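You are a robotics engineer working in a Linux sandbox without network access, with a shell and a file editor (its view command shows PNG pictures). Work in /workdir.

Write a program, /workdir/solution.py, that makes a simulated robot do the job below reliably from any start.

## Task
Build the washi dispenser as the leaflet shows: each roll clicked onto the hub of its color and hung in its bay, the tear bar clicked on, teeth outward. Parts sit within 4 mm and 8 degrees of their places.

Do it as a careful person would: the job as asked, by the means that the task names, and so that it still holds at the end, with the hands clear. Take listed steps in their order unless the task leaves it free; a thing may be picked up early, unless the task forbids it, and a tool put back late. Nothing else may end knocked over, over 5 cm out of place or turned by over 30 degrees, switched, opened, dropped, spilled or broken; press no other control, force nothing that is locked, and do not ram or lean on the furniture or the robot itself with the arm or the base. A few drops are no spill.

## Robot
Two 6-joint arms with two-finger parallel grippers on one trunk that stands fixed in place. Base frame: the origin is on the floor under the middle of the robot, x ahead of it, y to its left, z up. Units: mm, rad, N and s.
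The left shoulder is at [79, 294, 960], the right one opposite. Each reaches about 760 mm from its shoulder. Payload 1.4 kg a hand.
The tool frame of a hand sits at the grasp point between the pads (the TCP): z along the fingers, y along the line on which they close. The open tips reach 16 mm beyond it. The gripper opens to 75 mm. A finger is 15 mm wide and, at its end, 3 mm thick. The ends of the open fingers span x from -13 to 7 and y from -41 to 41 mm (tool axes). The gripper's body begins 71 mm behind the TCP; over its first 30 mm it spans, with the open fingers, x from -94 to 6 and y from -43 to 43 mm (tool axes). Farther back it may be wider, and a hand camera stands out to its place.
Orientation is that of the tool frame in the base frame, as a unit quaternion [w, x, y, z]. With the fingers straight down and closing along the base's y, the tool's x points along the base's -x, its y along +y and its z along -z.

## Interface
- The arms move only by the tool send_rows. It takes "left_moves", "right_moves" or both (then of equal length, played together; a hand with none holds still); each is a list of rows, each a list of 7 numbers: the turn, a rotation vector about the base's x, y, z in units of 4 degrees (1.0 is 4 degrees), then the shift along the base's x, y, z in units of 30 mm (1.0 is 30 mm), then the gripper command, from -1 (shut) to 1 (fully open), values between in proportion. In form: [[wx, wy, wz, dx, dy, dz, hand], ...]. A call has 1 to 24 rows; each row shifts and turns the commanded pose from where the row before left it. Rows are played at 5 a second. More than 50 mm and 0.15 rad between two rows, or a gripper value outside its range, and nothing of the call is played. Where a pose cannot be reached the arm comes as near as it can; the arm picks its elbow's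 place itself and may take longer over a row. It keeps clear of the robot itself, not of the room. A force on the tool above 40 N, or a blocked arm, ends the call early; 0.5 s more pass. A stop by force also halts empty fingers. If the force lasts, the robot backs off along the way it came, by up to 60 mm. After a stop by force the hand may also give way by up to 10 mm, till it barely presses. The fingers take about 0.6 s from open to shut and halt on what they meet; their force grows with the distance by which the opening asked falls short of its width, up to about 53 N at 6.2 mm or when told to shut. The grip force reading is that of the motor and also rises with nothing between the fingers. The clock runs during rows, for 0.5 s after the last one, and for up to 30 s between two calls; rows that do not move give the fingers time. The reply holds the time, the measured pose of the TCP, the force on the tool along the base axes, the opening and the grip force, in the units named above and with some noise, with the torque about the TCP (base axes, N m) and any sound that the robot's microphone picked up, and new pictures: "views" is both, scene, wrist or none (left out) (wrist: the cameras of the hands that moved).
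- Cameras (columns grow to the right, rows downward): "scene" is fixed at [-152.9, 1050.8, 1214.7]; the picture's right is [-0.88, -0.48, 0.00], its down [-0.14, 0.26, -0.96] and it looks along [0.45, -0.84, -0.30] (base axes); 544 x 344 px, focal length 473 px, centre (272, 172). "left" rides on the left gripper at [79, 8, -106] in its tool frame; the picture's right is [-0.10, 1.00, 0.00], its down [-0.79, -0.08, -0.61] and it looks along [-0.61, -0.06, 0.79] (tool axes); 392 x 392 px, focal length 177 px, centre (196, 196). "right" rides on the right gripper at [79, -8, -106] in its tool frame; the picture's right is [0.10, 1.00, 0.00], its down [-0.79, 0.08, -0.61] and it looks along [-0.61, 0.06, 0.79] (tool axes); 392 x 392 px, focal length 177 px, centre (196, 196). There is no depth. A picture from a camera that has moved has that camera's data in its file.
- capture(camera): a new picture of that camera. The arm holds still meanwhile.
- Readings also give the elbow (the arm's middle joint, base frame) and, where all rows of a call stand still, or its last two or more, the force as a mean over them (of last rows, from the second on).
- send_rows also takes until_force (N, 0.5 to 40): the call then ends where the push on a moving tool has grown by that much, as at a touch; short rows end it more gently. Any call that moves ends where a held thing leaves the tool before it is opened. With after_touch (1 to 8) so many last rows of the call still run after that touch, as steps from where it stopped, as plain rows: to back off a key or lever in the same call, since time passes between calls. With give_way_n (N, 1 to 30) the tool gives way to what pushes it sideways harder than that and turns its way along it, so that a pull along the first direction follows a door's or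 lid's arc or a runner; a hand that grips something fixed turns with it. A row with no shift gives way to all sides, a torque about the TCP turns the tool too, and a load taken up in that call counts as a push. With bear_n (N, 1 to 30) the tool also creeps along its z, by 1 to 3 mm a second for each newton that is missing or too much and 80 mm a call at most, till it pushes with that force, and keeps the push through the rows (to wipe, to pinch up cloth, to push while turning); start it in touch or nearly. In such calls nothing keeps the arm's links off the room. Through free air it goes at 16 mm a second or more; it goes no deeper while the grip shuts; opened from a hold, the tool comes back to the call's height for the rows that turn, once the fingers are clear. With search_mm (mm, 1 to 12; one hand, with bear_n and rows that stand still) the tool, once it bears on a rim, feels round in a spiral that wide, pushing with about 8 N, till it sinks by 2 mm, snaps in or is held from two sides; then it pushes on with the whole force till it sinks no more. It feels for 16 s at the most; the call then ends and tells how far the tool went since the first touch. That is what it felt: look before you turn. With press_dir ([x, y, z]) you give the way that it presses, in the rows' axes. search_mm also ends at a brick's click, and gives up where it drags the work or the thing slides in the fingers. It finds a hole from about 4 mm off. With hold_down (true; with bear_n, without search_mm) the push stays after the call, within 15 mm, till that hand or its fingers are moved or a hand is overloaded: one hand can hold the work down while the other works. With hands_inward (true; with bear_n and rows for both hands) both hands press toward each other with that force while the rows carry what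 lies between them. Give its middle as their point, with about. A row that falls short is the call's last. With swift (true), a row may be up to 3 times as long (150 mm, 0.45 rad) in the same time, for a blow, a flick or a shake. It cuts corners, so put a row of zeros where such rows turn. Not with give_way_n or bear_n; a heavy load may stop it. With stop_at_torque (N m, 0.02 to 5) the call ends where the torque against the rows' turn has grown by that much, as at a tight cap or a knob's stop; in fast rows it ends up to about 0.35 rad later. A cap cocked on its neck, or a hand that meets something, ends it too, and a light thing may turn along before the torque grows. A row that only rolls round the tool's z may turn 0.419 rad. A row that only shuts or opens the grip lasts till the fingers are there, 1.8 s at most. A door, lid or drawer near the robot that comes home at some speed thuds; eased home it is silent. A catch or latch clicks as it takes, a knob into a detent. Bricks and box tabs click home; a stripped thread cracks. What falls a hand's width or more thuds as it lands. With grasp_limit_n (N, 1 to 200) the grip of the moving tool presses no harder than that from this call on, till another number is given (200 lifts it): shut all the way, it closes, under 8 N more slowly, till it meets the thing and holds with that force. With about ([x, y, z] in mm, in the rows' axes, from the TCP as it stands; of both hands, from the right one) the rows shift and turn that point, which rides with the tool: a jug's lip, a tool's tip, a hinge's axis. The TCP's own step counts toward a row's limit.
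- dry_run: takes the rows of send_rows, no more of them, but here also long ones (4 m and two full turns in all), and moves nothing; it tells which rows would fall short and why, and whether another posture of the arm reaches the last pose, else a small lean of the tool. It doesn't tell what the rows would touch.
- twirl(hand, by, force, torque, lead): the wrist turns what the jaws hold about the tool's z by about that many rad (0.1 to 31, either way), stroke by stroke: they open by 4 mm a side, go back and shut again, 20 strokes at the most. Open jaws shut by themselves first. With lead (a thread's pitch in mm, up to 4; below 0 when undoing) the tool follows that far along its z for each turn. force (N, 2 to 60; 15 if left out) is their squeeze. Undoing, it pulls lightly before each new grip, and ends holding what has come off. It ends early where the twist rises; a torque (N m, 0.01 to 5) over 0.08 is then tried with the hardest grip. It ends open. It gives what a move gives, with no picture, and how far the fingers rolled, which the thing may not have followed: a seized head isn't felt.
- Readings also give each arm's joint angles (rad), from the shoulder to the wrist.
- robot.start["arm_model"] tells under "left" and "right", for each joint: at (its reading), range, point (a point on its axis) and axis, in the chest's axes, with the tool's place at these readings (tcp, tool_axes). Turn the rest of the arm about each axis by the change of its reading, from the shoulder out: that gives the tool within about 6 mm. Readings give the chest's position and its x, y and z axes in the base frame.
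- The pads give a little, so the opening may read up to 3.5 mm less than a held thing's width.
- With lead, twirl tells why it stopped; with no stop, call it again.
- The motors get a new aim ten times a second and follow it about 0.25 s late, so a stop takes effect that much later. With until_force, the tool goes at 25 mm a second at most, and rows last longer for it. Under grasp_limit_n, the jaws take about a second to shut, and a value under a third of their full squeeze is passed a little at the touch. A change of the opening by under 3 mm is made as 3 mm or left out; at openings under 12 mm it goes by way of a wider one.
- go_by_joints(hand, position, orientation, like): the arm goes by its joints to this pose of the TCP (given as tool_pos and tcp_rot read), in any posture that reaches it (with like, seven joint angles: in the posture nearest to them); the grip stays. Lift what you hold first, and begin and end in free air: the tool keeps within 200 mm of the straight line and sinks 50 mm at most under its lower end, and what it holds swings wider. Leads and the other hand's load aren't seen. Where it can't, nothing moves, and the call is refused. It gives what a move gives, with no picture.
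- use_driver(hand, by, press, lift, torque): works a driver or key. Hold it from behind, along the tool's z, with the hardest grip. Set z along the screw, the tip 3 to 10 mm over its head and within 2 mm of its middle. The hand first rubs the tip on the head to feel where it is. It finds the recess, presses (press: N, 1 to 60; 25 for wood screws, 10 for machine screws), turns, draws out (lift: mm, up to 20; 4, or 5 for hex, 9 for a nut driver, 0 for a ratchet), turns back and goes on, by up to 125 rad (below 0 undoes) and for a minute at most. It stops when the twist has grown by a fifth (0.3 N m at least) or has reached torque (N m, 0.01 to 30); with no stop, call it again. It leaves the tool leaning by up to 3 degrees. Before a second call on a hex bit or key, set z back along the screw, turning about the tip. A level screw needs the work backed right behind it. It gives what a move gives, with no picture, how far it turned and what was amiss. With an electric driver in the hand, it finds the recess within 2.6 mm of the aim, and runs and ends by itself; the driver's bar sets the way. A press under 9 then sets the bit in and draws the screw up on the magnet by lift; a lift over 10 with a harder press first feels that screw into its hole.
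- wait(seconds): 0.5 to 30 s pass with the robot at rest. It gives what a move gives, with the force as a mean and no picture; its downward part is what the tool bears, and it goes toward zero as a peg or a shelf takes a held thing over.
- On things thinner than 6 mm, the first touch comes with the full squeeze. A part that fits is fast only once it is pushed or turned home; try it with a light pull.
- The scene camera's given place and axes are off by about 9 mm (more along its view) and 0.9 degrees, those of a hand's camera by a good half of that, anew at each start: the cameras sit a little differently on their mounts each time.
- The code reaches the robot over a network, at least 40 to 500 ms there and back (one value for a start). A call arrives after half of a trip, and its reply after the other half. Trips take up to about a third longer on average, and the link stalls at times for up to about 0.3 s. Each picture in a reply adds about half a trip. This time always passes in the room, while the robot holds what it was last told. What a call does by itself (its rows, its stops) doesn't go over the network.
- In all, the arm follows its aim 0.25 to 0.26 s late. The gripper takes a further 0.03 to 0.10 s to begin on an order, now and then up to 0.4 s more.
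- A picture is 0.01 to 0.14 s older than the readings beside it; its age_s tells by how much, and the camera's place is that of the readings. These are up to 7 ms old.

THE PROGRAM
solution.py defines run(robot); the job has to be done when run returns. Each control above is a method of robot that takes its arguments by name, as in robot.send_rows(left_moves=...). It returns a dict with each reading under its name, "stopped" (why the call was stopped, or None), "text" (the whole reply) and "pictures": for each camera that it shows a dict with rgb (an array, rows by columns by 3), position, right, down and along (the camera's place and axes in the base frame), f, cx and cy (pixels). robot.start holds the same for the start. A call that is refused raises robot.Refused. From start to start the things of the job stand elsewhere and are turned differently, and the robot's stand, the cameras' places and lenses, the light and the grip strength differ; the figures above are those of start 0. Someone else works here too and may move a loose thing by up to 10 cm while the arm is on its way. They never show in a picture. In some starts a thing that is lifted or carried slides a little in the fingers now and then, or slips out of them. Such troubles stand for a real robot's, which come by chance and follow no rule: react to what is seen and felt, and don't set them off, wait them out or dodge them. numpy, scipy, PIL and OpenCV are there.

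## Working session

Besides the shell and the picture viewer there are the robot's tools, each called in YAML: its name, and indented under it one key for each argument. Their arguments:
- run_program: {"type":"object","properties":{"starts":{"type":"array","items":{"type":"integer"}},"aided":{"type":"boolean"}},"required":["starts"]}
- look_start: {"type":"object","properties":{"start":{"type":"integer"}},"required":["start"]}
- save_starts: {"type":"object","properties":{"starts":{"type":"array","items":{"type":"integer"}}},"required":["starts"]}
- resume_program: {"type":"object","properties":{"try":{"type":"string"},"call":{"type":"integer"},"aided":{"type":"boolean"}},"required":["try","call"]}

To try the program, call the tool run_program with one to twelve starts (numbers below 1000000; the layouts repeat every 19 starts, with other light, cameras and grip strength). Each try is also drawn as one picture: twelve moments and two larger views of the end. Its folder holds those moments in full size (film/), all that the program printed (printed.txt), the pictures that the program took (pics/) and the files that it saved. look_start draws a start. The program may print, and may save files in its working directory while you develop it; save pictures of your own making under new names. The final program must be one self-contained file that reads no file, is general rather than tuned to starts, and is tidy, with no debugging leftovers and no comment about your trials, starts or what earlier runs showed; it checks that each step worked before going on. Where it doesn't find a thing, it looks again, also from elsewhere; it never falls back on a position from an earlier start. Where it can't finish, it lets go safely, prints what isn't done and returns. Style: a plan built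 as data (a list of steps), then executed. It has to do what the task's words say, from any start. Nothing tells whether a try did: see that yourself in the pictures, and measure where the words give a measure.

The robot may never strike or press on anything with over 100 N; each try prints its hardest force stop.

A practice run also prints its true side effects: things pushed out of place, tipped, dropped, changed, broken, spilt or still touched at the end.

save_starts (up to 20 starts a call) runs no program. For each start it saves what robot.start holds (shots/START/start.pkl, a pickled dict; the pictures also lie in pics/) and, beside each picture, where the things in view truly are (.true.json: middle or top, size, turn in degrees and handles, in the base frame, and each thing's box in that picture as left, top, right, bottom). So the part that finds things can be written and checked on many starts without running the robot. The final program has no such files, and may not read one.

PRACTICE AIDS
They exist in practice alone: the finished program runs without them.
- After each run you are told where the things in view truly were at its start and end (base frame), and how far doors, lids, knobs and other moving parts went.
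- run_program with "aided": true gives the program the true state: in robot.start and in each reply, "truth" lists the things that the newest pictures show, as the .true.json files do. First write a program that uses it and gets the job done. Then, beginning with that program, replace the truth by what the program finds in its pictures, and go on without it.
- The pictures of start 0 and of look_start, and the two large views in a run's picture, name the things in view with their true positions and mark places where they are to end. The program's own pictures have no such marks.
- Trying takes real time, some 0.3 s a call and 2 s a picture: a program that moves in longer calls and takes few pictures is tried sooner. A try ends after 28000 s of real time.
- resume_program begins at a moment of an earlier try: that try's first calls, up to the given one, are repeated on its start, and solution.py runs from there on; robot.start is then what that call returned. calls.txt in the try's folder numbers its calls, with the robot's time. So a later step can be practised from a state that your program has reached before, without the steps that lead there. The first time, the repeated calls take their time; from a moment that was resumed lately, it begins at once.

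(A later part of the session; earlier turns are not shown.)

```bash
cd /workdir; ls; ls src dev; wc -l src/*.py; cat src/10_math.py src/20_picture.py
```

```text
__pycache__
dev
pics
runs
shots
solution.py
src
start0
tmp
dev:
base0.py
e1.py
e2.py
e3.py
e4.py
e5.py
fing0.py
kin.py
lg.py
mat0.py
mk.sh
mont.py
rec.py
shape0.py
shape1.py
smoke.py
t_find.py
vis0.py

src:
10_math.py
20_picture.py
30_shapes.py
35_parts.py
40_arm.py
50_scene.py
60_bench.py
70_hands.py
  164 src/10_math.py
  205 src/20_picture.py
  210 src/30_shapes.py
   59 src/35_parts.py
  171 src/40_arm.py
  154 src/50_scene.py
  197 src/60_bench.py
  209 src/70_hands.py
 1369 total
import copy
import functools
import itertools
from collections import namedtuple

import cv2
import numpy as np
from scipy.ndimage import gaussian_filter1d
from scipy.optimize import least_squares
from scipy.spatial import ConvexHull
from scipy.spatial.transform import Rotation

X, Y, Z = np.eye(3)
inv = np.linalg.inv
norm = np.linalg.norm


class Trouble(Exception):
    """A step did not work out; the caller looks again and retries or gives up."""


# ---------------------------------------------------------------- poses

def unit(v):
    return v / (norm(v, axis=-1, keepdims=True) + 1e-12)


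def turn(v):
    """Rotation matrices of rotation vectors."""
    v = np.asarray(v, float)
    return cv2.Rodrigues(v)[0] if v.ndim == 1 else Rotation.from_rotvec(v).as_matrix()


def turn_of(R):
    return Rotation.from_matrix(R).as_rotvec()


def about(axis, degrees):
    return turn(axis * np.radians(degrees))


def pose(R=None, p=None):
    T = np.eye(4)
    if R is not None:
        T[:3, :3] = R
    if p is not None:
        T[:3, 3] = p
    return T


def apply(T, P):
    return np.asarray(P, float) @ T[:3, :3].T + T[:3, 3]


def shifted(T, d):
    return pose(T[:3, :3], T[:3, 3] + d)


def nudged(T, d):
    """T shifted by d[:3] and turned about its own origin by d[3:], both in world axes."""
    return pose(turn(d[3:]) @ T[:3, :3], T[:3, 3] + d[:3])


def gap(T, T0):
    """The nudge that takes T0 to T."""
    return np.r_[T[:3, 3] - T0[:3, 3], turn_of(T[:3, :3] @ T0[:3, :3].T)]


def spread(mm, degrees):
    return np.array([mm] * 3 + [np.radians(degrees)] * 3)


def angle_about(axis, a, b):
    """Signed angle from a to b as seen along the axis."""
    along = (a * axis).sum(-1) * (b * axis).sum(-1)
    return np.arctan2((np.cross(a, b) * axis).sum(-1), (a * b).sum(-1) - along)


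def heading(v):
    return np.degrees(np.arctan2(v[1], v[0]))


def wrap(degrees):
    return (degrees + 180) % 360 - 180


def aim(yaw, lean=0.0, side=0.0):
    """Hand orientation: camera behind the heading yaw, fingers leaning ahead by lean."""
    return about(Z, yaw) @ about(Y, -lean) @ about(X, side) @ np.diag([-1.0, 1.0, -1.0])


def with_axis(axis, p):
    """A pose at p whose z is the given axis."""
    axis = unit(np.asarray(axis, float))
    x = unit(np.cross(Y if abs(axis[1]) < 0.9 else X, axis))
    return pose(np.c_[x, np.cross(axis, x), axis], p)


# ---------------------------------------------------------------- kinematics

class Chain:
    """One arm's six joints in the base frame, as the robot describes them."""

    JOINTS = [0, 1, 3, 4, 5, 6]

    def __init__(self, start, side):
        model = start["arm_model"][side]
        chest = pose(np.array(start["chest axes"]).T, start["chest position"])
        self.at = np.array(model["at"])[self.JOINTS]
        self.limits = np.array(model["range"])[self.JOINTS]
        self.points = apply(chest, np.array(model["point"])[self.JOINTS])
        self.axes = unit(np.array(model["axis"])[self.JOINTS] @ chest[:3, :3].T)
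        R = turn(turn_of(chest[:3, :3] @ np.array(model["tool_axes"]).T))
        self.tool = pose(R, apply(chest, model["tcp"]))
        p, a = self.points, self.axes
        self.wrist = p[5] + a[5] * ((p[4] - p[5]) @ a[5])

    def forward(self, q):
        """The tool's pose, and the joints' points and axes."""
        T, points, axes = np.eye(4), [], []
        for p, a, angle in zip(self.points, self.axes, q - self.at):
            points.append(T[:3, :3] @ p + T[:3, 3])
            axes.append(T[:3, :3] @ a)
            R = turn(a * angle)
            T = T @ pose(R, p - R @ p)
        return T @ self.tool, np.array(points), np.array(axes)

    def inverse(self, T):
        """Joint angles for a stack of poses, and how far each is from any limit (rad)."""
        p, a = self.points, self.axes
        n = a[1]

        def spin(axis, angle, v):
            return np.einsum("nij,nj->ni", turn(axis * angle[:, None]), v + np.zeros((len(T), 3)))

        D = T @ inv(self.tool)
        wrist = D[:, :3, :3] @ self.wrist + D[:, :3, 3] - p[0]
        t0 = angle_about(a[0], self.wrist - p[0], wrist)
        wrist = spin(a[0], -t0, wrist) + p[0]
        roll_axis = spin(a[0], -t0, D[:, :3, :3] @ a[5])
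        pitch = angle_about(n, np.cross(n, a[5]), np.cross(n, roll_axis))
        t4 = angle_about(a[4], a[5], spin(n, -pitch, roll_axis))
        rest = spin(a[4], -t4, spin(n, -pitch, spin(a[0], -t0, D[:, :3, :3] @ a[4])))
        t5 = angle_about(a[5], a[4], rest)
        reach = wrist + spin(n, pitch, p[3] - self.wrist) - p[1]
        upper, fore = p[2] - p[1], p[3] - p[2]
        cos = ((reach ** 2).sum(1) - upper @ upper - fore @ fore) / (2 * norm(upper) * norm(fore))
        bend = angle_about(n, upper, fore)
        t2 = np.sign(bend) * np.arccos(np.clip(cos, -1, 1)) - bend
        t1 = angle_about(n, upper + spin(n, t2, fore), reach)
        turns = np.c_[t0, t1, t2 * (a[2] @ n), (pitch - t1 - t2) * (a[3] @ n), t4, t5]
        middle = self.limits.mean(1)
        q = (self.at + turns - middle + np.pi) % (2 * np.pi) - np.pi + middle
        room = np.minimum(q - self.limits[:, 0], self.limits[:, 1] - q).min(1)
        stretch = np.arccos(np.clip(cos, -1, 1)) - 0.3 - np.maximum(cos - 1, 0)
        return q, np.minimum(room, stretch)

    def weight_torques(self, q):
        """Rough gravity torque on each joint (N m); the joints sag in proportion."""
        T, p, a = self.forward(q)
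        centres = np.array([(p[1] + p[2]) / 2, (p[2] + p[3]) / 2, p[4], p[5], apply(T, [-40, 0, -90])])
        load = np.array([1.2, 1.0, 0.4, 0.4, 0.7]) * 9.81e-3 * np.triu(np.ones((6, 6)))[:, 1:]
        lever = load @ centres - load.sum(1)[:, None] * p
        return a[:, 1] * lever[:, 0] - a[:, 0] * lever[:, 1]


# ---------------------------------------------------------------- pictures and the mat

MAT = np.array([170.0, 340.0])       # half sizes; the world frame is the middle of the mat's top
GRID = np.array([150.0, 320.0])      # half sizes of the printed grid
MAT_HEIGHT = 748.0
HUES = {"pink": (312, 356, 0.18), "yellow": (40.5, 70, 0.38), "green": (85, 172, 0.18),
        "purple": (255, 308, 0.18), "red": (348, 378, 0.45), "wood": (18, 44, 0.25)}   # from, to, least saturation


def read_at(image, uv, how=cv2.INTER_LINEAR):
    uv = np.asarray(uv, np.float32)
    flat = uv.reshape(-1, 2)
    rows = np.pad(flat, ((0, -len(flat) % 512 + 512), (0, 0))).reshape(-1, 512, 2)
    out = cv2.remap(image, rows, None, how, borderMode=cv2.BORDER_REPLICATE)
    return out.reshape(-1, *image.shape[2:])[:len(flat)].reshape(uv.shape[:-1] + image.shape[2:])


def camera_reading(data):
    R = np.array([data["right"], data["down"], data["along"]]).T
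    return pose(turn(turn_of(R)), data["position"])


class Picture:
    """A camera picture with the camera's pose T in the world frame."""

    def __init__(self, data, T, arm=None):
        if arm:
            self.side, self.mount, self.width = arm.side, arm.mount, arm.width
        self.rgb = np.ascontiguousarray(data["rgb"], np.uint8)
        self.f, self.c = data["f"], np.array([data["cx"], data["cy"]]) - 0.5
        self.size = np.array(self.rgb.shape[1::-1])
        self.T, self.located, self.masks = T, False, {}
        self.tone = (self.rgb.astype(np.float32) / 255) ** 1.5
        self.soft = cv2.GaussianBlur(self.rgb.astype(np.float32), (0, 0), 0.7)
        r, g, b = np.moveaxis(self.soft, 2, 0)
        self.blue = (b - r > 0.15 * (b + r + 10)) & (g > 1.15 * r) & (b > 1.05 * g)

    @property
    def eye(self):
        return self.T[:3, 3]

    @property
    def tool(self):
        return self.T @ inv(self.mount)

    def mask(self, colour):
        if colour not in self.masks:
            hue, saturation, value = np.moveaxis(cv2.cvtColor(self.soft / 255, cv2.COLOR_RGB2HSV), 2, 0)
            low, high, least = HUES[colour]
            self.masks[colour] = ((hue - low) % 360 < high - low) & (saturation > least) & (value > 0.09)
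        return self.masks[colour]

    def placed(self, T):
        """The same picture with its camera's pose given in another frame."""
        other = copy.copy(self)
        other.T = T
        return other

    def project(self, P):
        Q = (np.asarray(P, float) - self.eye) @ self.T[:3, :3]
        return Q[..., :2] / np.maximum(Q[..., 2:], 1.0) * self.f + self.c

    def rays(self, uv):
        d = (np.asarray(uv, float) - self.c) / self.f
        return np.concatenate([d, np.ones(d.shape[:-1] + (1,))], -1) @ self.T[:3, :3].T

    def on_plane(self, uv, z=0.0):
        d = self.rays(uv)
        return self.eye + d * (z - self.eye[2]) / np.minimum(d[..., 2:], -1e-3)

    def inside(self, uv, border=3):
        return ((uv > border) & (uv < self.size - 1 - border)).all(-1)

    def pixels(self):
        return np.dstack(np.meshgrid(np.arange(self.size[0]), np.arange(self.size[1])))

    def homography(self, T):
        K = np.array([[self.f, 0, self.c[0]], [0, self.f, self.c[1]], [0, 0, 1]])
        return K @ inv(T)[:3][:, [0, 1, 3]]


class MatFinder:
    """Finds a picture's camera pose from the mat's outline and its printed grid.

    A mark is a pixel known to lie on the line where one world axis has a given value."""

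    def __init__(self, pic):
        self.pic = pic
        self.pure = cv2.erode(pic.blue.astype(np.uint8), np.ones((5, 5))).astype(np.float32)
        level = np.log(pic.rgb.sum(2, dtype=np.float32) + 30)
        mean = cv2.GaussianBlur(level * self.pure, (0, 0), 2.5)
        mean /= cv2.GaussianBlur(self.pure, (0, 0), 2.5) + 1e-4
        self.ridges = np.clip(level - mean, -0.1, 0.15) * self.pure

    def outline(self, margin):
        """Pixels, with normals, where the blue area's hull meets the table."""
        pic = self.pic
        near = (np.abs(pic.on_plane(pic.pixels())[..., :2]) < MAT + margin).all(2)
        mask = cv2.morphologyEx((pic.blue & near).astype(np.uint8), cv2.MORPH_OPEN, np.ones((3, 3)))
        found = cv2.findContours(mask, cv2.RETR_EXTERNAL, cv2.CHAIN_APPROX_NONE)[0]
        found = [c for c in found if cv2.contourArea(c) > 300]
        if not found:
            return np.zeros((0, 2)), np.zeros((0, 2))
        hull = cv2.convexHull(np.vstack(found))
        P = np.vstack(found)[::2, 0].astype(float)
        P = P[[cv2.pointPolygonTest(hull, (u, v), True) < 2 for u, v in P]]
        warmth = pic.soft[..., 0] - pic.soft[..., 2]
        smooth = cv2.GaussianBlur(warmth, (0, 0), 1.5)
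        N = unit(read_at(np.dstack([cv2.Sobel(smooth, -1, 1, 0), cv2.Sobel(smooth, -1, 0, 1)]), P))
        Q = P[:, None] + np.arange(-2.5, 3.51, 0.25)[:, None] * N[:, None]
        profile = read_at(warmth, Q)
        half = (profile[:, :1] + profile[:, -1:]) / 2
        offset = 0.25 * np.clip((half - profile) / 4 + 0.5, 0, 1).sum(1) - 2.3
        keep = pic.inside(Q, 1).all(1) & (profile[:, -1] > 15)
        return (P + offset[:, None] * N)[keep], N[keep]

    def outline_marks(self, P, N, sigma):
        W = self.pic.on_plane(P)
        along = self.pic.on_plane(P + N[:, ::-1] * [-1, 1]) - W
        axis = (np.abs(along[:, 0]) > np.abs(along[:, 1])).astype(int)
        return np.c_[P, axis, np.sign(W[np.arange(len(W)), axis]) * MAT[axis], np.full(len(P), sigma)]

    def grid_marks(self, period, length):
        """One mark for each stretch of each grid line, from the picture seen from straight above."""
        pic, half = self.pic, GRID + 10
        H = pic.homography(pic.T) @ np.array([[0.5, 0, -half[0]], [0, 0.5, -half[1]], [0, 0, 1]])
        coords = [np.arange(-h, h, 0.5) for h in half]
        size = (len(coords[0]), len(coords[1]))
        seen = H[2, 0] * np.arange(size[0]) + H[2, 1] * np.arange(size[1])[:, None] + H[2, 2] > 20
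        seen &= (np.abs(coords[0]) < GRID[0] + 5) & (np.abs(coords[1]) < GRID[1] + 5)[:, None]
        ridges, pure = (cv2.warpPerspective(im, H, size, flags=cv2.INTER_LINEAR | cv2.WARP_INVERSE_MAP) * seen
                        for im in (self.ridges, self.pure))
        marks, n, reach = [], 2 * length, int(2 * min(0.45 * period, 9.5))
        for axis, lines in enumerate([np.arange(-GRID[0], GRID[0] + 1, period), np.arange(GRID[1], -GRID[1] - 1, -period)]):
            bands = size[1 - axis] // n
            value, weight = ((im.T if axis else im)[:bands * n].reshape(bands, n, -1) for im in (ridges, pure))
            total = weight.sum(1) + 1e-3
            middle = (weight * coords[1 - axis][:bands * n].reshape(bands, n, 1)).sum(1) / total
            column = (2 * (lines + half[axis])).astype(int)
            window = gaussian_filter1d(value.sum(1) / total, 1.2, axis=1)[:, column[:, None] + np.arange(-reach, reach + 1)]
            best = np.clip(window.argmax(2), 1, 2 * reach - 1)
            a, b, c = (np.take_along_axis(window, (best + o)[..., None], 2)[..., 0] for o in (-1, 0, 1))
            offset = 0.5 * (best - reach + 0.5 * (a - c) / np.minimum(a - 2 * b + c, -1e-9))
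            band, line = np.nonzero((b > 0.012) & (b > a) & (b > c) & (total[:, column] > n / 2))
            W = np.zeros((len(band), 3))
            W[:, axis], W[:, 1 - axis] = lines[line] + offset[band, line], middle[band, column[line]]
            sigma = np.clip(0.02 / b[band, line], 0.3, 2) * (1 if period == 10 else 2)
            marks.append(np.c_[pic.project(W), np.full(len(W), axis), lines[line], sigma])
        return np.vstack(marks)

    def misses(self, T, marks):
        H = inv(self.pic.homography(T))
        line = H[marks[:, 2].astype(int)] - marks[:, 3:4] * H[2]
        return ((line[:, :2] * marks[:, :2]).sum(1) + line[:, 2]) / norm(line[:, :2], axis=1)

    def settle(self, marks, guess, doubt, scale):
        """Moves the camera to fit the marks; returns the information matrix of its pose."""
        steps = spread(0.01, 0.005)
        for _ in range(3):
            T = self.pic.T
            r = self.misses(T, marks)
            J = np.array([self.misses(nudged(T, d), marks) - r for d in np.diag(steps)]).T / steps
            w = 1 / (1 + (r / scale) ** 2) ** 2 / marks[:, 4] ** 2
            info = J.T @ (J * w[:, None]) + np.diag(doubt ** -2)
            self.pic.T = nudged(T, -np.linalg.solve(info, J.T @ (w * r) + gap(T, guess) / doubt ** 2))
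        return info

    def locate(self, doubt):
        """Refines the picture's pose from a guess that is good to about doubt; None if it can't."""
        guess, rough = self.pic.T, doubt[0] > 4
        P, N = self.outline(70 if rough else 25)
        stages = [(50, 30, 6), (50, 30, 3), (50, 30, 1.5), (10, 20, 1), (10, 20, 0.6)]
        if rough and len(P):
            for scale in (40, 20, 10, 5, 2):
                self.settle(self.outline_marks(P, N, max(2, scale / 2)), guess, doubt, scale)
        for period, length, scale in stages:
            grid = self.grid_marks(period, length)
            info = self.settle(np.r_[grid, self.outline_marks(P, N, 2.0)], guess, doubt, scale)
        hits = np.abs(self.misses(self.pic.T, grid)) < 0.5
        plausible = (np.abs(gap(self.pic.T, guess)) < 4 * doubt).all()
        if doubt[0] > 10:
            border = self.outline_marks(P, N, 2.0)
            met = border[np.abs(self.misses(self.pic.T, border)) < 1.5, 2]
            plausible &= min(np.sum(met == 0), np.sum(met == 1)) > 12
        if hits.sum() < 40 or hits.mean() < 0.7 or not plausible:
            self.pic.T = guess
            return None
        self.pic.located = True
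        return info


def rough_mat_place(start):
    """Where the mat's middle lies in the base frame, from the blue in the first pictures."""
    xs, ys = np.arange(100, 900, 5.0), np.arange(-750, 750, 5.0)
    W = np.dstack(np.meshgrid(xs, ys, indexing="ij") + (np.full((len(xs), len(ys)), MAT_HEIGHT),))
    votes = np.zeros(W.shape[:2], np.float32)
    for data in start["pictures"].values():
        pic = Picture(data, camera_reading(data))
        wood = (pic.soft[..., 0] > 1.15 * pic.soft[..., 2]) & (pic.soft[..., 0] > 70)
        uv = pic.project(W)
        votes += read_at(pic.blue - 0.7 * wood.astype(np.float32), uv) * pic.inside(uv)
    score = cv2.blur(votes, (int(MAT[1] * 0.4), int(MAT[0] * 0.4)))
    return W[np.unravel_index(score.argmax(), score.shape)]
```

```bash
cd /workdir; cat src/30_shapes.py src/35_parts.py
```

```text
# ---------------------------------------------------------------- shapes

def box(xs, ys, zs):
    return np.array(list(itertools.product(xs, ys, zs)), float)


def prism(profile, xs):
    return np.array([(x, y, z) for x in xs for y, z in profile], float)


def rectangle(ys, zs):
    return [(ys[0], zs[0]), (ys[1], zs[0]), (ys[1], zs[1]), (ys[0], zs[1])]


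def line(a, b, step=3.0):
    """Rows of a point and a direction along a straight edge."""
    a, b = np.array(a, float), np.array(b, float)
    t = np.linspace(0, 1, max(1, int(norm(b - a) / step)) + 2)[1:-1, None]
    return np.c_[a + t * (b - a), np.tile(unit(b - a), (len(t), 1))]


def prism_lines(profile, xs):
    sides = list(zip(profile, profile[1:] + profile[:1]))
    return ([line((x, *a), (x, *b)) for x in xs for a, b in sides]
            + [line((xs[0], *a), (xs[1], *a)) for a in profile])


def circle(r, z, centre=(0, 0), count=None):
    a = np.linspace(0, 2 * np.pi, count or max(12, int(2.5 * r)), endpoint=False)
    return np.c_[centre[0] + r * np.cos(a), centre[1] + r * np.sin(a), z + 0 * a, -np.sin(a), np.cos(a), 0 * a]


def lathe(*circles):
    return np.vstack([circle(r, z, count=16)[:, :3] for r, z in circles])


def ring(radii, zs):
    corners = np.array([circle(r, z, count=16)[:, :3] for r in radii for z in zs])
    return [np.r_[corners[:, i], corners[:, i - 1]] for i in range(16)]


class Shape:
    """Convex blocks, the edges that show on them, and round walls (radius, foot, top) about z."""

    def __init__(self, blocks, edges=(), walls=()):
        self.blocks, self.walls = blocks, walls
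        self.edges = np.vstack([np.zeros((0, 6)), *edges])
        faces = [np.unique(ConvexHull(b).equations.round(4), axis=0) for b in blocks]
        self.faces = np.array([np.resize(f, (max(map(len, faces)), 4)) for f in faces], np.float32)
        self.corners = np.vstack(blocks)
        self.bounds = np.array([self.corners.min(0), self.corners.max(0)])

    def skin(self):
        """Points all over the blocks' edges, for finding how near the shape comes to another."""
        points = [self.corners]
        for block in self.blocks:
            for i, j in {tuple(sorted(pair)) for f in ConvexHull(block).simplices for pair in itertools.combinations(f, 2)}:
                length = norm(block[i] - block[j])
                if length > 8:
                    points.append(line(block[i], block[j], 6 if length < 45 else 18)[:, :3])
        points = np.vstack(points)
        return points[np.unique((points / 4).round(), axis=0, return_index=True)[1]]

    def heights(self, P):
        flat = self.faces.reshape(-1, 4)
        return (np.asarray(P, np.float32) @ flat[:, :3].T + flat[:, 3]).reshape(-1, *self.faces.shape[:2])

    def distance(self, P):
        """At most the distance of each point from the shape; below zero inside."""
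        d = np.maximum(self.bounds[0] - P, P - self.bounds[1]).max(-1)
        near = d < 25
        d[near] = np.maximum(d[near], self.heights(P[near]).max(2).min(1))
        return d

    def between(self, P, eye):
        """A quick test whether the shape can be in the way at all."""
        return bool(((np.maximum(P.max(0), eye) > self.bounds[0]) & (np.minimum(P.min(0), eye) < self.bounds[1])).all())

    def hides(self, P, eye, grow=-0.4):
        start, end = self.heights(P) - grow, self.heights(eye) - grow
        t = start / np.where(start == end, 1e-9, start - end)
        enter = np.where(start > end, t, 0).max(2).clip(0)
        leave = np.where(start <= end, np.where(start == end, -start * 1e9, t), 1).min(2).clip(None, 1)
        return (enter < leave).any(1)

    def outline(self, eye):
        """The edges that show from the eye."""
        edges = [self.edges]
        for r, foot, top in self.walls:
            for sign in (-1, 1):
                a = np.arctan2(eye[1], eye[0]) + sign * np.arccos(min(1, r / (norm(eye[:2]) + 1e-6)))
                edges.append(line((r * np.cos(a), r * np.sin(a), foot), (r * np.cos(a), r * np.sin(a), top), 2))
        edges = np.vstack(edges)
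        return edges[~self.hides(edges[:, :3], eye)]

    def paint(self, pic, T):
        mask = np.zeros(pic.size[::-1], np.uint8)
        for block in self.blocks:
            W = apply(T, block)
            if ((W - pic.eye) @ pic.T[:3, 2]).min() > 10:
                cv2.fillConvexPoly(mask, cv2.convexHull((pic.project(W) * 8).round().astype(np.int32)), 1, shift=3)
        return mask > 0


TIP = 16.0
FINGER = [(TIP, -6.9, 5.8, 2.8), (-10, -30.3, 5.6, 7.5), (-40, -57.4, 5.9, 19.7), (-71, -94, 6, 28)]


@functools.lru_cache(None)
def fingers(opening):
    """Both fingers in the tool frame; FINGER lists a finger's z, back, front and thickness."""
    blocks, edges = [], []
    for s in (-1, 1):
        cuts = [box((back, front), (s * (opening / 2 + 0.05 * (TIP - z) - 0.1), s * (opening / 2 + thick)), (z,))
                for z, back, front, thick in FINGER]
        blocks += [np.r_[a, b] for a, b in zip(cuts, cuts[1:])]
        edges += [line(cuts[0][0], cuts[0][2], 5), line(cuts[0][0], cuts[1][0]), line(cuts[0][3], cuts[1][3]),
                  line(cuts[1][0], (cuts[1][0] + cuts[2][0]) / 2), line(cuts[1][3], cuts[2][3])]
    return Shape(blocks, edges)


@functools.lru_cache(None)
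def hand(opening):
    """The fingers with the gripper's body, the wrist, and the camera on its stick."""
    wide = max(45, opening / 2 + 30)
    return Shape(fingers(opening).blocks + [
        box((-94, 6), (-wide, wide), (-100, -71)), box((-88, 0), (-42, 42), (-190, -100)),
        box((62, 96), (-24, 24), (-128, -92)), box((0, 70), (-15, 15), (-150, -115))])


# ---------------------------------------------------------------- fitting shapes to pictures

Fit = namedtuple("Fit", "T support info")


def find_edges(pic, uv, N, reach):
    """For each pixel, how far along its normal the likeliest edge lies, and how strong that is."""
    t = np.arange(-reach - 2, reach + 2.1, 0.5)
    Q = uv[:, None] + t[:, None] * N[:, None]
    along = (N[:, ::-1] * [-1, 1])[:, None]
    profile = read_at(pic.tone, np.array([Q - along, Q, Q + along]), cv2.INTER_CUBIC).mean(0)
    slope = norm(gaussian_filter1d(profile, 0.9, axis=1, order=1), axis=2)
    slope /= np.sqrt(profile.mean((1, 2)) + 0.03)[:, None]
    a, b, c = slope[:, 2:-4], slope[:, 3:-3], slope[:, 4:-2]
    peaks = b * (b >= a) * (b > c)
    best = np.arange(len(uv)), (np.sqrt(peaks) * np.exp(-0.5 * (t[3:-3] / reach) ** 2)).argmax(1)
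    a, b, c = a[best], b[best], c[best]
    offset = t[3:-3][best[1]] + 0.25 * np.clip((a - c) / np.minimum(a - 2 * b + c, -1e-9), -1, 1)
    return offset, np.clip((peaks[best] - 0.01) / 0.05, 0, 1)


def edge_rows(pic, edges, T, reach):
    """Per edge point: how a nudge of T moves it across itself in the picture, its miss and its weight."""
    W = apply(T, edges[:, :3])
    uv = pic.project(W)
    N = unit(pic.project(W + 0.1 * edges[:, 3:] @ T[:3, :3].T) - uv)[:, ::-1] * [-1, 1]
    depth = (W - pic.eye) @ pic.T[:3, 2]
    seen = pic.inside(uv, 4) & (depth > 15)
    if not seen.any():
        return np.zeros((0, 8))
    W, uv, N, depth = W[seen], uv[seen], N[seen], depth[seen]
    G = np.c_[N * pic.f, -(N * (uv - pic.c)).sum(1)] @ pic.T[:3, :3].T / depth[:, None]
    return np.c_[G, np.cross(W - T[:3, 3], G), np.transpose(find_edges(pic, uv, N, reach))]


def fit(outline, T, pics, doubt, reaches=(3, 2, 1.5, 1, 1), guess=None):
    """Moves T, within about doubt of the guess, till the edges that outline(pic, T) gives meet the pictures'."""
    guess = T if guess is None else guess
    prior = np.diag(doubt ** -2.0) if doubt.ndim == 1 else inv(doubt)
    for reach in reaches:
        rows = np.vstack([edge_rows(pic, outline(pic, T), T, reach) for pic in pics])
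        if len(rows) < 12:
            return Fit(T, 0.0, prior)
        J, miss, strength = rows[:, :6], rows[:, 6], rows[:, 7]
        trust = 10 * min(1, 40 * len(pics) / len(rows))
        step = np.zeros(6)
        for scale in (reach, reach / 2, reach / 3, reach / 3):
            w = trust * strength / (1 + ((miss - J @ step) / scale) ** 2) ** 2
            info = J.T @ (J * w[:, None]) + prior
            step = np.linalg.solve(info, J.T @ (w * miss) - prior @ gap(T, guess))
        T = nudged(T, step)
    return Fit(T, np.mean(strength / (1 + ((miss - J @ step) / 0.6) ** 2)), info)


def find_mount(pics, nominal):
    """The camera's true pose in the tool frame, from the fingers' outline in its pictures."""
    pics = [pic.placed(nominal) for pic in pics]

    def outline(pic, T):
        return fingers(round(pic.width)).edges

    shifts = box(np.arange(-16, 17), np.arange(-16, 17), (0,))[:, :2]
    grown = np.arange(0.86, 1.15, 0.02)
    contrast = 0
    for pic in pics:
        level = np.log(pic.soft.sum(2) + 40)
        edges = outline(pic, None)
        uv = pic.project(edges[:, :3])
        N = unit(pic.project(edges[:, :3] + 0.1 * edges[:, 3:]) - uv)[:, ::-1] * [-1, 1]
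        N *= np.sign(N[:, :1] * edges[:, 1:2] * (np.abs(edges[:, 1:2]) - pic.width / 2 - 2.5))
        Q = (uv - pic.c) * grown[:, None, None, None] + pic.c + shifts[:, None]
        contrast += np.clip(read_at(level, Q + 2 * N) - read_at(level, Q - 2 * N), -0.5, 0.5).mean(2)
    size, shift = np.unravel_index(np.argmax(contrast), contrast.shape)
    reach = norm(nominal[:3, 3] - TIP * Z) / grown[size]
    T = pose(p=nominal[:3, :3] @ np.r_[shifts[shift] * reach / pics[0].f, reach * (1 - grown[size])])
    found = fit(outline, T, pics, spread(6, 0.5), guess=np.eye(4))
    return inv(found.T) @ nominal, found.support


# ---------------------------------------------------------------- the parts

BAY_PITCH = 31.26
AXLE = np.array([0.0, 9.6, 36.7])       # of a hung hub, in the stand's frame
RAIL = np.array([0.0, -43.0, 29.0])     # middle of the rail's top, between its pegs
PEG = 50.0
HOLDER_TOP, HOLE = 8.5, 40.0
SEAT = HOLDER_TOP + 9.5                 # height of a hub's middle in the holder


def make_hub(drum=14.1, flange=18.5, face=12.2, shoulder=7.3, top=9.6, stub=2.9):
    blocks = [lathe((flange, -9.5), (flange, -7.5)), lathe((drum, -7.5), (drum, shoulder), (face, top)),
              lathe((stub, -14.5), (stub, 14.5))]
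    rims = [(flange, -9.5), (flange, -7.5), (drum, -7.5), (drum, shoulder), (face, top), (stub, 14.5), (stub, -14.5)]
    return Shape(blocks, [circle(r, z) for r, z in rims],
                 [(drum, -7.5, shoulder), (stub, top, 14.5), (stub, -14.5, -9.5)])


def make_roll(outer=22.05, core=14.3, half=7.5):
    return Shape(ring((core, outer), (-half, half)), [circle(r, z) for r in (core, outer) for z in (-half, half)],
                 [(outer, -half, half)])


def make_wheel(hub, roll):
    return Shape(hub.blocks + [lathe((22, -7.5), (22, 7.5))], [hub.edges, roll.edges], hub.walls + roll.walls)


def make_bar(length=67.0, back=7.0, front=-5.9, teeth=-10.3, height=8.5, hole=2.7, peg=PEG):
    body = rectangle((front, back), (0, height))
    edges = prism_lines(body, (-length, length)) + [line((-length, teeth, height), (length, teeth, height))]
    blade = box((-length, length), (teeth, front), (height - 1, height))
    return Shape([prism(body, (-length, length)), blade], edges + [circle(hole, height, (x, 0)) for x in (-peg, peg)])


def make_stand(length=71.3, width=50.0, floor=11.1, rail=67.3, rail_width=6.8, rail_y=RAIL[1], rail_z=RAIL[2],
               pitch=BAY_PITCH, thick=4.9, middle=AXLE[1], foot=34.0, head=18.2, top=49.5, flare=7.06, slot=3.9):
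    base, ledge = rectangle((-width, width), (0, floor)), rectangle((rail_y - rail_width, rail_y + rail_width), (floor, rail_z))
    blocks = [prism(base, (-length, length)), prism(ledge, (-rail, rail))]
    edges = prism_lines(base, (-length, length)) + prism_lines(ledge, (-rail, rail))
    half = [(foot, floor), (head, top), (flare, top), (slot, top - 5), (slot, 33.7)]
    left, right = [(middle - y, z) for y, z in half], [(middle + y, z) for y, z in half]
    for x in pitch * np.arange(-2, 3):
        xs = (x - thick, x + thick)
        blocks += [prism(side + [(side[-1][0], floor)], xs) for side in (left, right)]
        blocks.append(box(xs, (middle - 6, middle + 6), (0, 33.7)))
        edges += prism_lines(left + right[::-1], xs)
    return Shape(blocks, edges)


def make_holder(half=66.0, top=HOLDER_TOP, hole=4.0, apart=HOLE):
    plate = rectangle((-half, half), (0, top))
    holes = [circle(hole, top, c[:2], 24) for c in box((-apart, apart), (-apart, apart), (0,))]
    return Shape([prism(plate, (-half, half))], prism_lines(plate, (-half, half)) + holes)


HUB, ROLL, BAR, STAND, HOLDER = make_hub(), make_roll(), make_bar(), make_stand(), make_holder()
WHEEL = make_wheel(HUB, ROLL)
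```

```bash
cd /workdir; cat src/40_arm.py src/50_scene.py
```

```text
# ---------------------------------------------------------------- an arm

FULL_OPENING = 75.0


class Arm:
    """One arm, moved in the world frame.

    The readings come from the motors, so each located picture refines a model of their error:
    joint offsets and sag, the camera's mount and the mat's place before the robot."""

    DOUBT = np.r_[[0.04] * 6, [1e-5, 0.004, 0.004, 0.01, 0.01, 1e-5], spread(0.7, 0.4),
                  [15, 15, 6, 0.003, 0.003, 0.04]]

    def __init__(self, robot, side, mat_place):
        self.robot, self.side = robot, side
        self.chain = Chain(robot.start, side)
        self.mat_place = pose(p=mat_place)
        self.take(robot.start)
        self.command, self.trim = self.reading, np.zeros(6)
        self.opening = FULL_OPENING
        first = robot.start["pictures"][side]
        self.mount = self.nominal_mount = inv(self.command) @ camera_reading(first)
        self.mount = find_mount([Picture(first, None, self)], self.nominal_mount)[0]
        self.model, self.sightings = np.zeros(24), []
        self.last_fix = self.why = None
        self.held, self.hold = None, None       # the thing in the fingers, and its pose in the tool frame

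    # ---- what the arm knows of itself

    def take(self, reply):
        self.reply = reply
        w, x, y, z = reply[self.side + "_tcp_rot"]
        self.reading = pose(Rotation.from_quat([x, y, z, w]).as_matrix(), reply[self.side + "_tool_pos"])

    @property
    def width(self):
        return self.reply[self.side + "_width"]

    @property
    def force(self):
        return np.array(self.reply.get(self.side + "_mean force", self.reply[self.side + "_wrist_force"]))

    def state(self, reading):
        q = self.chain.inverse(reading[None])[0][0]
        return q, self.chain.weight_torques(q), inv(self.chain.forward(q)[0]) @ reading

    def modelled_camera(self, state, m):
        q, torques, rest = state
        tool = self.chain.forward(q + m[:6] + m[6:12] * torques)[0] @ rest
        return inv(nudged(self.mat_place, m[18:])) @ tool @ self.mount @ nudged(np.eye(4), m[12:18])

    def camera_at(self, reading):
        T = self.modelled_camera(self.state(reading), self.model)
        if self.last_fix is None:
            return T
        away = norm(gap(reading, self.last_fix[0]) / spread(200, 50))
        return nudged(T, self.last_fix[1] * np.exp(-away ** 2))

    def tool_at(self, reading):
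        return self.camera_at(reading) @ inv(self.mount)

    @property
    def tool(self):
        return self.tool_at(self.reading)

    @property
    def to_base(self):
        return nudged(self.mat_place, self.model[18:])

    @property
    def shoulder(self):
        return apply(inv(self.to_base), self.chain.points[0])

    def reading_for(self, T):
        """What the readings say when the tool truly is at T."""
        reading = self.to_base @ T
        for _ in range(4):
            reading = reading @ inv(self.tool_at(reading)) @ T
        return reading

    def room(self, poses):
        """How far the joints stay from their limits at each of these tool poses (rad)."""
        q, room = self.chain.inverse(self.to_base @ np.asarray(poses))
        q = q - self.model[:6]
        return np.minimum(room, np.minimum(q - self.chain.limits[:, 0], self.chain.limits[:, 1] - q).min(1))

    def learn(self, reading, T, info):
        noise = inv(info) + np.diag(spread(0.8, 0.15) ** 2)
        self.sightings.append((self.state(reading), T, np.linalg.cholesky(inv(noise)).T))
        count = len(self.sightings)
        if count < 12 or (count < 60 and count % 6 == 0):
            def misfit(m):
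                seen = [weight @ gap(T, self.modelled_camera(s, m)) for s, T, weight in self.sightings]
                return np.concatenate(seen + [m / self.DOUBT])
            self.model = least_squares(misfit, self.model, x_scale=self.DOUBT, loss="soft_l1", f_scale=2, max_nfev=4).x
        self.last_fix = reading, gap(T, self.modelled_camera(self.state(reading), self.model))

    def look(self, data=None):
        """A picture from this hand, located on the mat if enough of that shows."""
        if data is None:
            data = self.robot.capture(camera=self.side)["pictures"][self.side]
        self.reading = reading = camera_reading(data) @ inv(self.nominal_mount)
        pic = Picture(data, self.camera_at(reading), self)
        known = len(self.sightings)
        info = MatFinder(pic).locate(spread(2, 0.5) if known > 4 else spread(8, 2) if known else spread(15, 3))
        if info is not None:
            self.learn(reading, pic.T, info)
        return pic

    # ---- moving

    def send(self, steps, **options):
        """Plays nudges of the commanded pose; tells whether all of them were played."""
        grip = float(np.clip(2 * self.opening / FULL_OPENING - 1, -1, 1))
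        for first in range(0, len(steps), 24):
            part = steps[first:first + 24]
            rows = [[*map(float, d[3:] / np.radians(4)), *map(float, d[:3] / 30), grip] for d in part]
            self.take(self.robot.send_rows(**{self.side + "_moves": rows}, views="none", **options))
            self.why = self.reply["stopped"] or next((v for k, v in self.reply.items() if "out of reach" in k), None)
            if self.why:
                self.command, self.trim = self.reading, np.zeros(6)
                return False
            for d in part:
                self.command = nudged(self.command, d)
        return True

    def follow(self, poses, step=30.0, **options):
        """Moves the tool through these poses; a repeated pose is a pause."""
        steps, last = [], self.command
        for T in poses:
            target = nudged(self.reading_for(T), self.trim)
            d, last = gap(target, last), target
            count = max(1, int(np.ceil(max(norm(d[:3]) / step, norm(d[3:]) / min(0.005 * step, 0.14)))))
            steps += [d / count] * count
        return self.send(steps, **options)

    def way(self, A, B):
        """Tool poses from A to B with the joints turning evenly, but no lower than the straight line."""
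        a, b = self.chain.inverse(self.to_base @ np.array([A, B]))[0]
        count = int(max(norm(A[:3, 3] - B[:3, 3]) / 22, np.abs(a - b).sum() / 0.15)) + 1
        poses = []
        for t in np.arange(1, count) / count:
            T = inv(self.to_base) @ self.chain.forward(a + t * (b - a))[0]
            T[2, 3] = max(T[2, 3], A[2, 3] + t * (B[2, 3] - A[2, 3]))
            poses.append(T)
        return poses + [B]

    def settle(self, T, within=0.5):
        """In free air: goes to T and makes up for what the soft joints fall short."""
        self.follow([T], step=12)
        for _ in range(4):
            if norm(gap(T, self.tool) / spread(within, within * 0.7)) < 1:
                break
            self.trim = self.trim + 0.7 * gap(T, self.tool)
            self.follow([T])

    def grip(self, opening, rest=3, **options):
        self.opening = opening
        return self.send([np.zeros(6)] * rest, **options)

    def radial(self, p):
        return heading(np.asarray(p) - self.shoulder)

    def vantage(self, target, yaw, lean, distance):
        """The tool pose from which the camera sees the target well clear of the fingers."""
        R = aim(yaw, lean)
        sight = R @ about(Y, -15) @ Z
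        return pose(R, np.asarray(target) - sight * distance - R @ self.mount[:3, 3])


# ---------------------------------------------------------------- finding things

CELL = 3.0
FIELD = np.dstack(np.meshgrid(np.arange(-240, 241, CELL), np.arange(-420, 421, CELL), indexing="ij"))
LYING = np.array([30, 30, 0.05, 1e-4, 1e-4, 0.5])     # doubt of a thing known to lie flat
ANYHOW = np.array([30, 30, 10, 0.5, 0.5, 0.5])


class Thing:
    def __init__(self, name, colour, shape):
        self.name, self.colour, self.shape = name, colour, shape
        self.T = None           # its pose in the world, once it has been seen
        self.sure = False       # whether the pictures since have borne that pose out

    @property
    def p(self):
        return self.T[:3, 3]

    @property
    def round(self):
        return self.shape in (HUB, ROLL, WHEEL)


def field_at(z):
    return np.dstack([FIELD, np.full(FIELD.shape[:2], z)])


@functools.lru_cache(None)
def template(shape, yaw, z):
    """The shape's cut at height z as positive weights, with a negative rim around it."""
    reach = np.arange(-30, 31) * CELL if shape in (STAND, BAR, HOLDER) else np.arange(-11, 12) * CELL
    d = shape.distance(box(reach, reach, (z,)) @ about(Z, yaw)).reshape(len(reach), -1)
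    inside, rim = d < 0, (d > 3) & (d < 12)
    return (inside / inside.sum() - 0.5 * rim / rim.sum()).astype(np.float32)


class Sight:
    """Finds one thing in a set of pictures; others are the shapes, with poses, that may hide it."""

    def __init__(self, thing, pics, others):
        self.thing, self.shape, self.pics, self.others = thing, thing.shape, pics, others

    def covers(self, pic):
        return self.others + [(fingers(round(pic.width)), pic.tool)]

    def outline(self, pic, T):
        edges = self.shape.outline(apply(inv(T), pic.eye))
        W = apply(T, edges[:, :3])
        seen = pic.project(W)[:, 1] < 250
        for shape, place in self.covers(pic):
            eye, P = apply(inv(place), pic.eye), apply(inv(place), W[seen])
            if len(P) and shape.between(P, eye):
                seen[seen] = ~shape.hides(P, eye, -0.4 if shape in (STAND, HOLDER) else 1.2)
        return edges[seen]

    def open_view(self, pic):
        view = ~fingers(round(pic.width)).paint(pic, pic.tool)
        view[250:] = False
        return cv2.erode(view.astype(np.uint8), np.ones((5, 5))) > 0

    def votes(self, z):
        """How well the pictures agree that the thing's colour is there, over the table at height z."""
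        total, count = 0, 0.3
        for pic in self.pics:
            colour = pic.mask(self.thing.colour).astype(np.float32)
            if self.thing.colour == "wood":
                ground = pic.on_plane(pic.pixels())[..., :2]
                colour *= 0.35 + 0.65 * (np.abs(ground) < MAT).all(2)
            W = field_at(z)
            uv = pic.project(W)
            seen = read_at(self.open_view(pic).astype(np.float32), uv) * pic.inside(uv)
            seen *= np.minimum(1, 300 / norm(W - pic.eye, axis=2)) ** 3
            total, count = total + seen * read_at(colour, uv), count + seen
        votes = (total / count).astype(np.float32)
        if self.shape is STAND:
            for shape, place in self.others:
                if shape is HOLDER:
                    votes[shape.distance(apply(inv(place), field_at(5))) < 3] *= 0.35
        return votes

    def spots(self, count):
        """The likeliest rough poses."""
        cuts, heights, yaws = {
            HUB: ((-8.5, 0, 7), (14.5, 22, 37), (0,)), ROLL: ((6,), (7.5, 22), (0,)), WHEEL: ((0,), (14.5, 22, 37, 60), (0,)),
            BAR: ((7,), (0, 29), range(0, 180, 3)), STAND: ((9, 25, 45), (0,), range(0, 360, 5)),
            HOLDER: ((8,), (0,), range(-45, 45, 3))}[self.shape]
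        votes = functools.lru_cache(None)(self.votes)
        layers = list(itertools.product(heights, yaws))
        scores = np.array([sum(cv2.filter2D(votes(z + cut), -1, template(self.shape, yaw, cut)) for cut in cuts)
                           for z, yaw in layers]) / len(cuts)
        found = []
        while len(found) < count and scores.max() > 0.12:
            layer, i, j = np.unravel_index(scores.argmax(), scores.shape)
            found.append(pose(about(Z, layers[layer][1]), [*FIELD[i, j], layers[layer][0]]))
            scores[:, norm(FIELD - FIELD[i, j], axis=2) < (25 if self.thing.round else 8)] = 0
        return found

    def overlap(self, T):
        """How well the thing's silhouette at T and its colour's area cover each other."""
        both, either = 0, 1
        for pic in self.pics:
            body = self.shape.paint(pic, T)
            if not body.any():
                continue
            near = (cv2.dilate(body.astype(np.uint8), np.ones((9, 9))) > 0) & self.open_view(pic)
            for shape, place in self.others:
                if shape is not HOLDER and norm(place[:3, 3] - pic.eye) < norm(T[:3, 3] - pic.eye):
                    near &= ~shape.paint(pic, place)
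            colour = pic.mask(self.thing.colour) & near
            both, either = both + (colour & body).sum(), either + (colour | body & near).sum()
        return both / either

    def best_pictures(self, T):
        pics = [pic for pic in self.pics if pic.inside(pic.project(T[:3, 3]), -30)]
        return sorted(pics, key=lambda pic: -len(self.outline(pic, T)) / norm(pic.eye - T[:3, 3]))[:3]

    def refine(self, T, doubt, reaches=(4, 3, 2, 1.5, 1, 1)):
        """The fitted pose and its quality, from 0 to 1."""
        pics = self.best_pictures(T)
        if not pics:
            return T, 0.0
        found = fit(self.outline, T, pics, doubt, reaches)
        return found.T, np.sqrt(found.support * Sight(self.thing, pics, self.others).overlap(found.T))

    def whiteness(self, T):
        """How much brighter the bar's blade shows than the same strip behind its back."""
        strips = [apply(T, line((-60, y, 8.5), (60, y, 8.5))[:, :3]) for y in (-8.2, 9.2)]
        return sum(np.median(np.subtract(*(read_at(pic.soft, pic.project(P)).min(1) for P in strips)))
                   for pic in self.best_pictures(T))

    def refine_at_rest(self, T):
        """Tries the ways in which the thing may lie near T, the usual ones first."""
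        p = T[:3, 3]
        if not self.thing.round:
            both = [self.refine(T @ pose(about(Z, a)), LYING) for a in (0, 180)]
            return max(both, key=lambda found: self.whiteness(found[0]) if self.shape is BAR else found[1])
        floor = -self.shape.bounds[0, 2]
        levels = (floor, floor + HOLDER_TOP) if self.shape is ROLL else (floor, SEAT, floor + HOLDER_TOP)
        flat = max((self.refine(pose(p=[*p[:2], z]), LYING) for z in levels), key=lambda found: found[1])
        best = flat[0], flat[1] + 0.03
        for tilts, enough in (((0, 18), 1 if self.shape is HUB else 0.6), ((55, 90, 125, 162), 0.65)):
            if best[1] < enough:
                axes = [about(Z, a) @ about(Y, tilt) @ Z for tilt in tilts for a in range(0, 360 if tilt else 1, 60)]
                middle = best[0][:3, 3] if best[1] > 0.55 else p
                best = max([best] + [self.refine(with_axis(axis, middle), ANYHOW) for axis in axes], key=lambda found: found[1])
        return best

    def search(self):
        """The best pose and its quality, looking everywhere."""
        tries = [self.refine(T, ANYHOW) if self.thing.round else self.refine_at_rest(T) for T in self.spots(3)]
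        T, quality = max(tries, key=lambda found: found[1], default=(None, 0.0))
        return self.refine_at_rest(T) if self.thing.round and quality > 0.25 else (T, quality)
```

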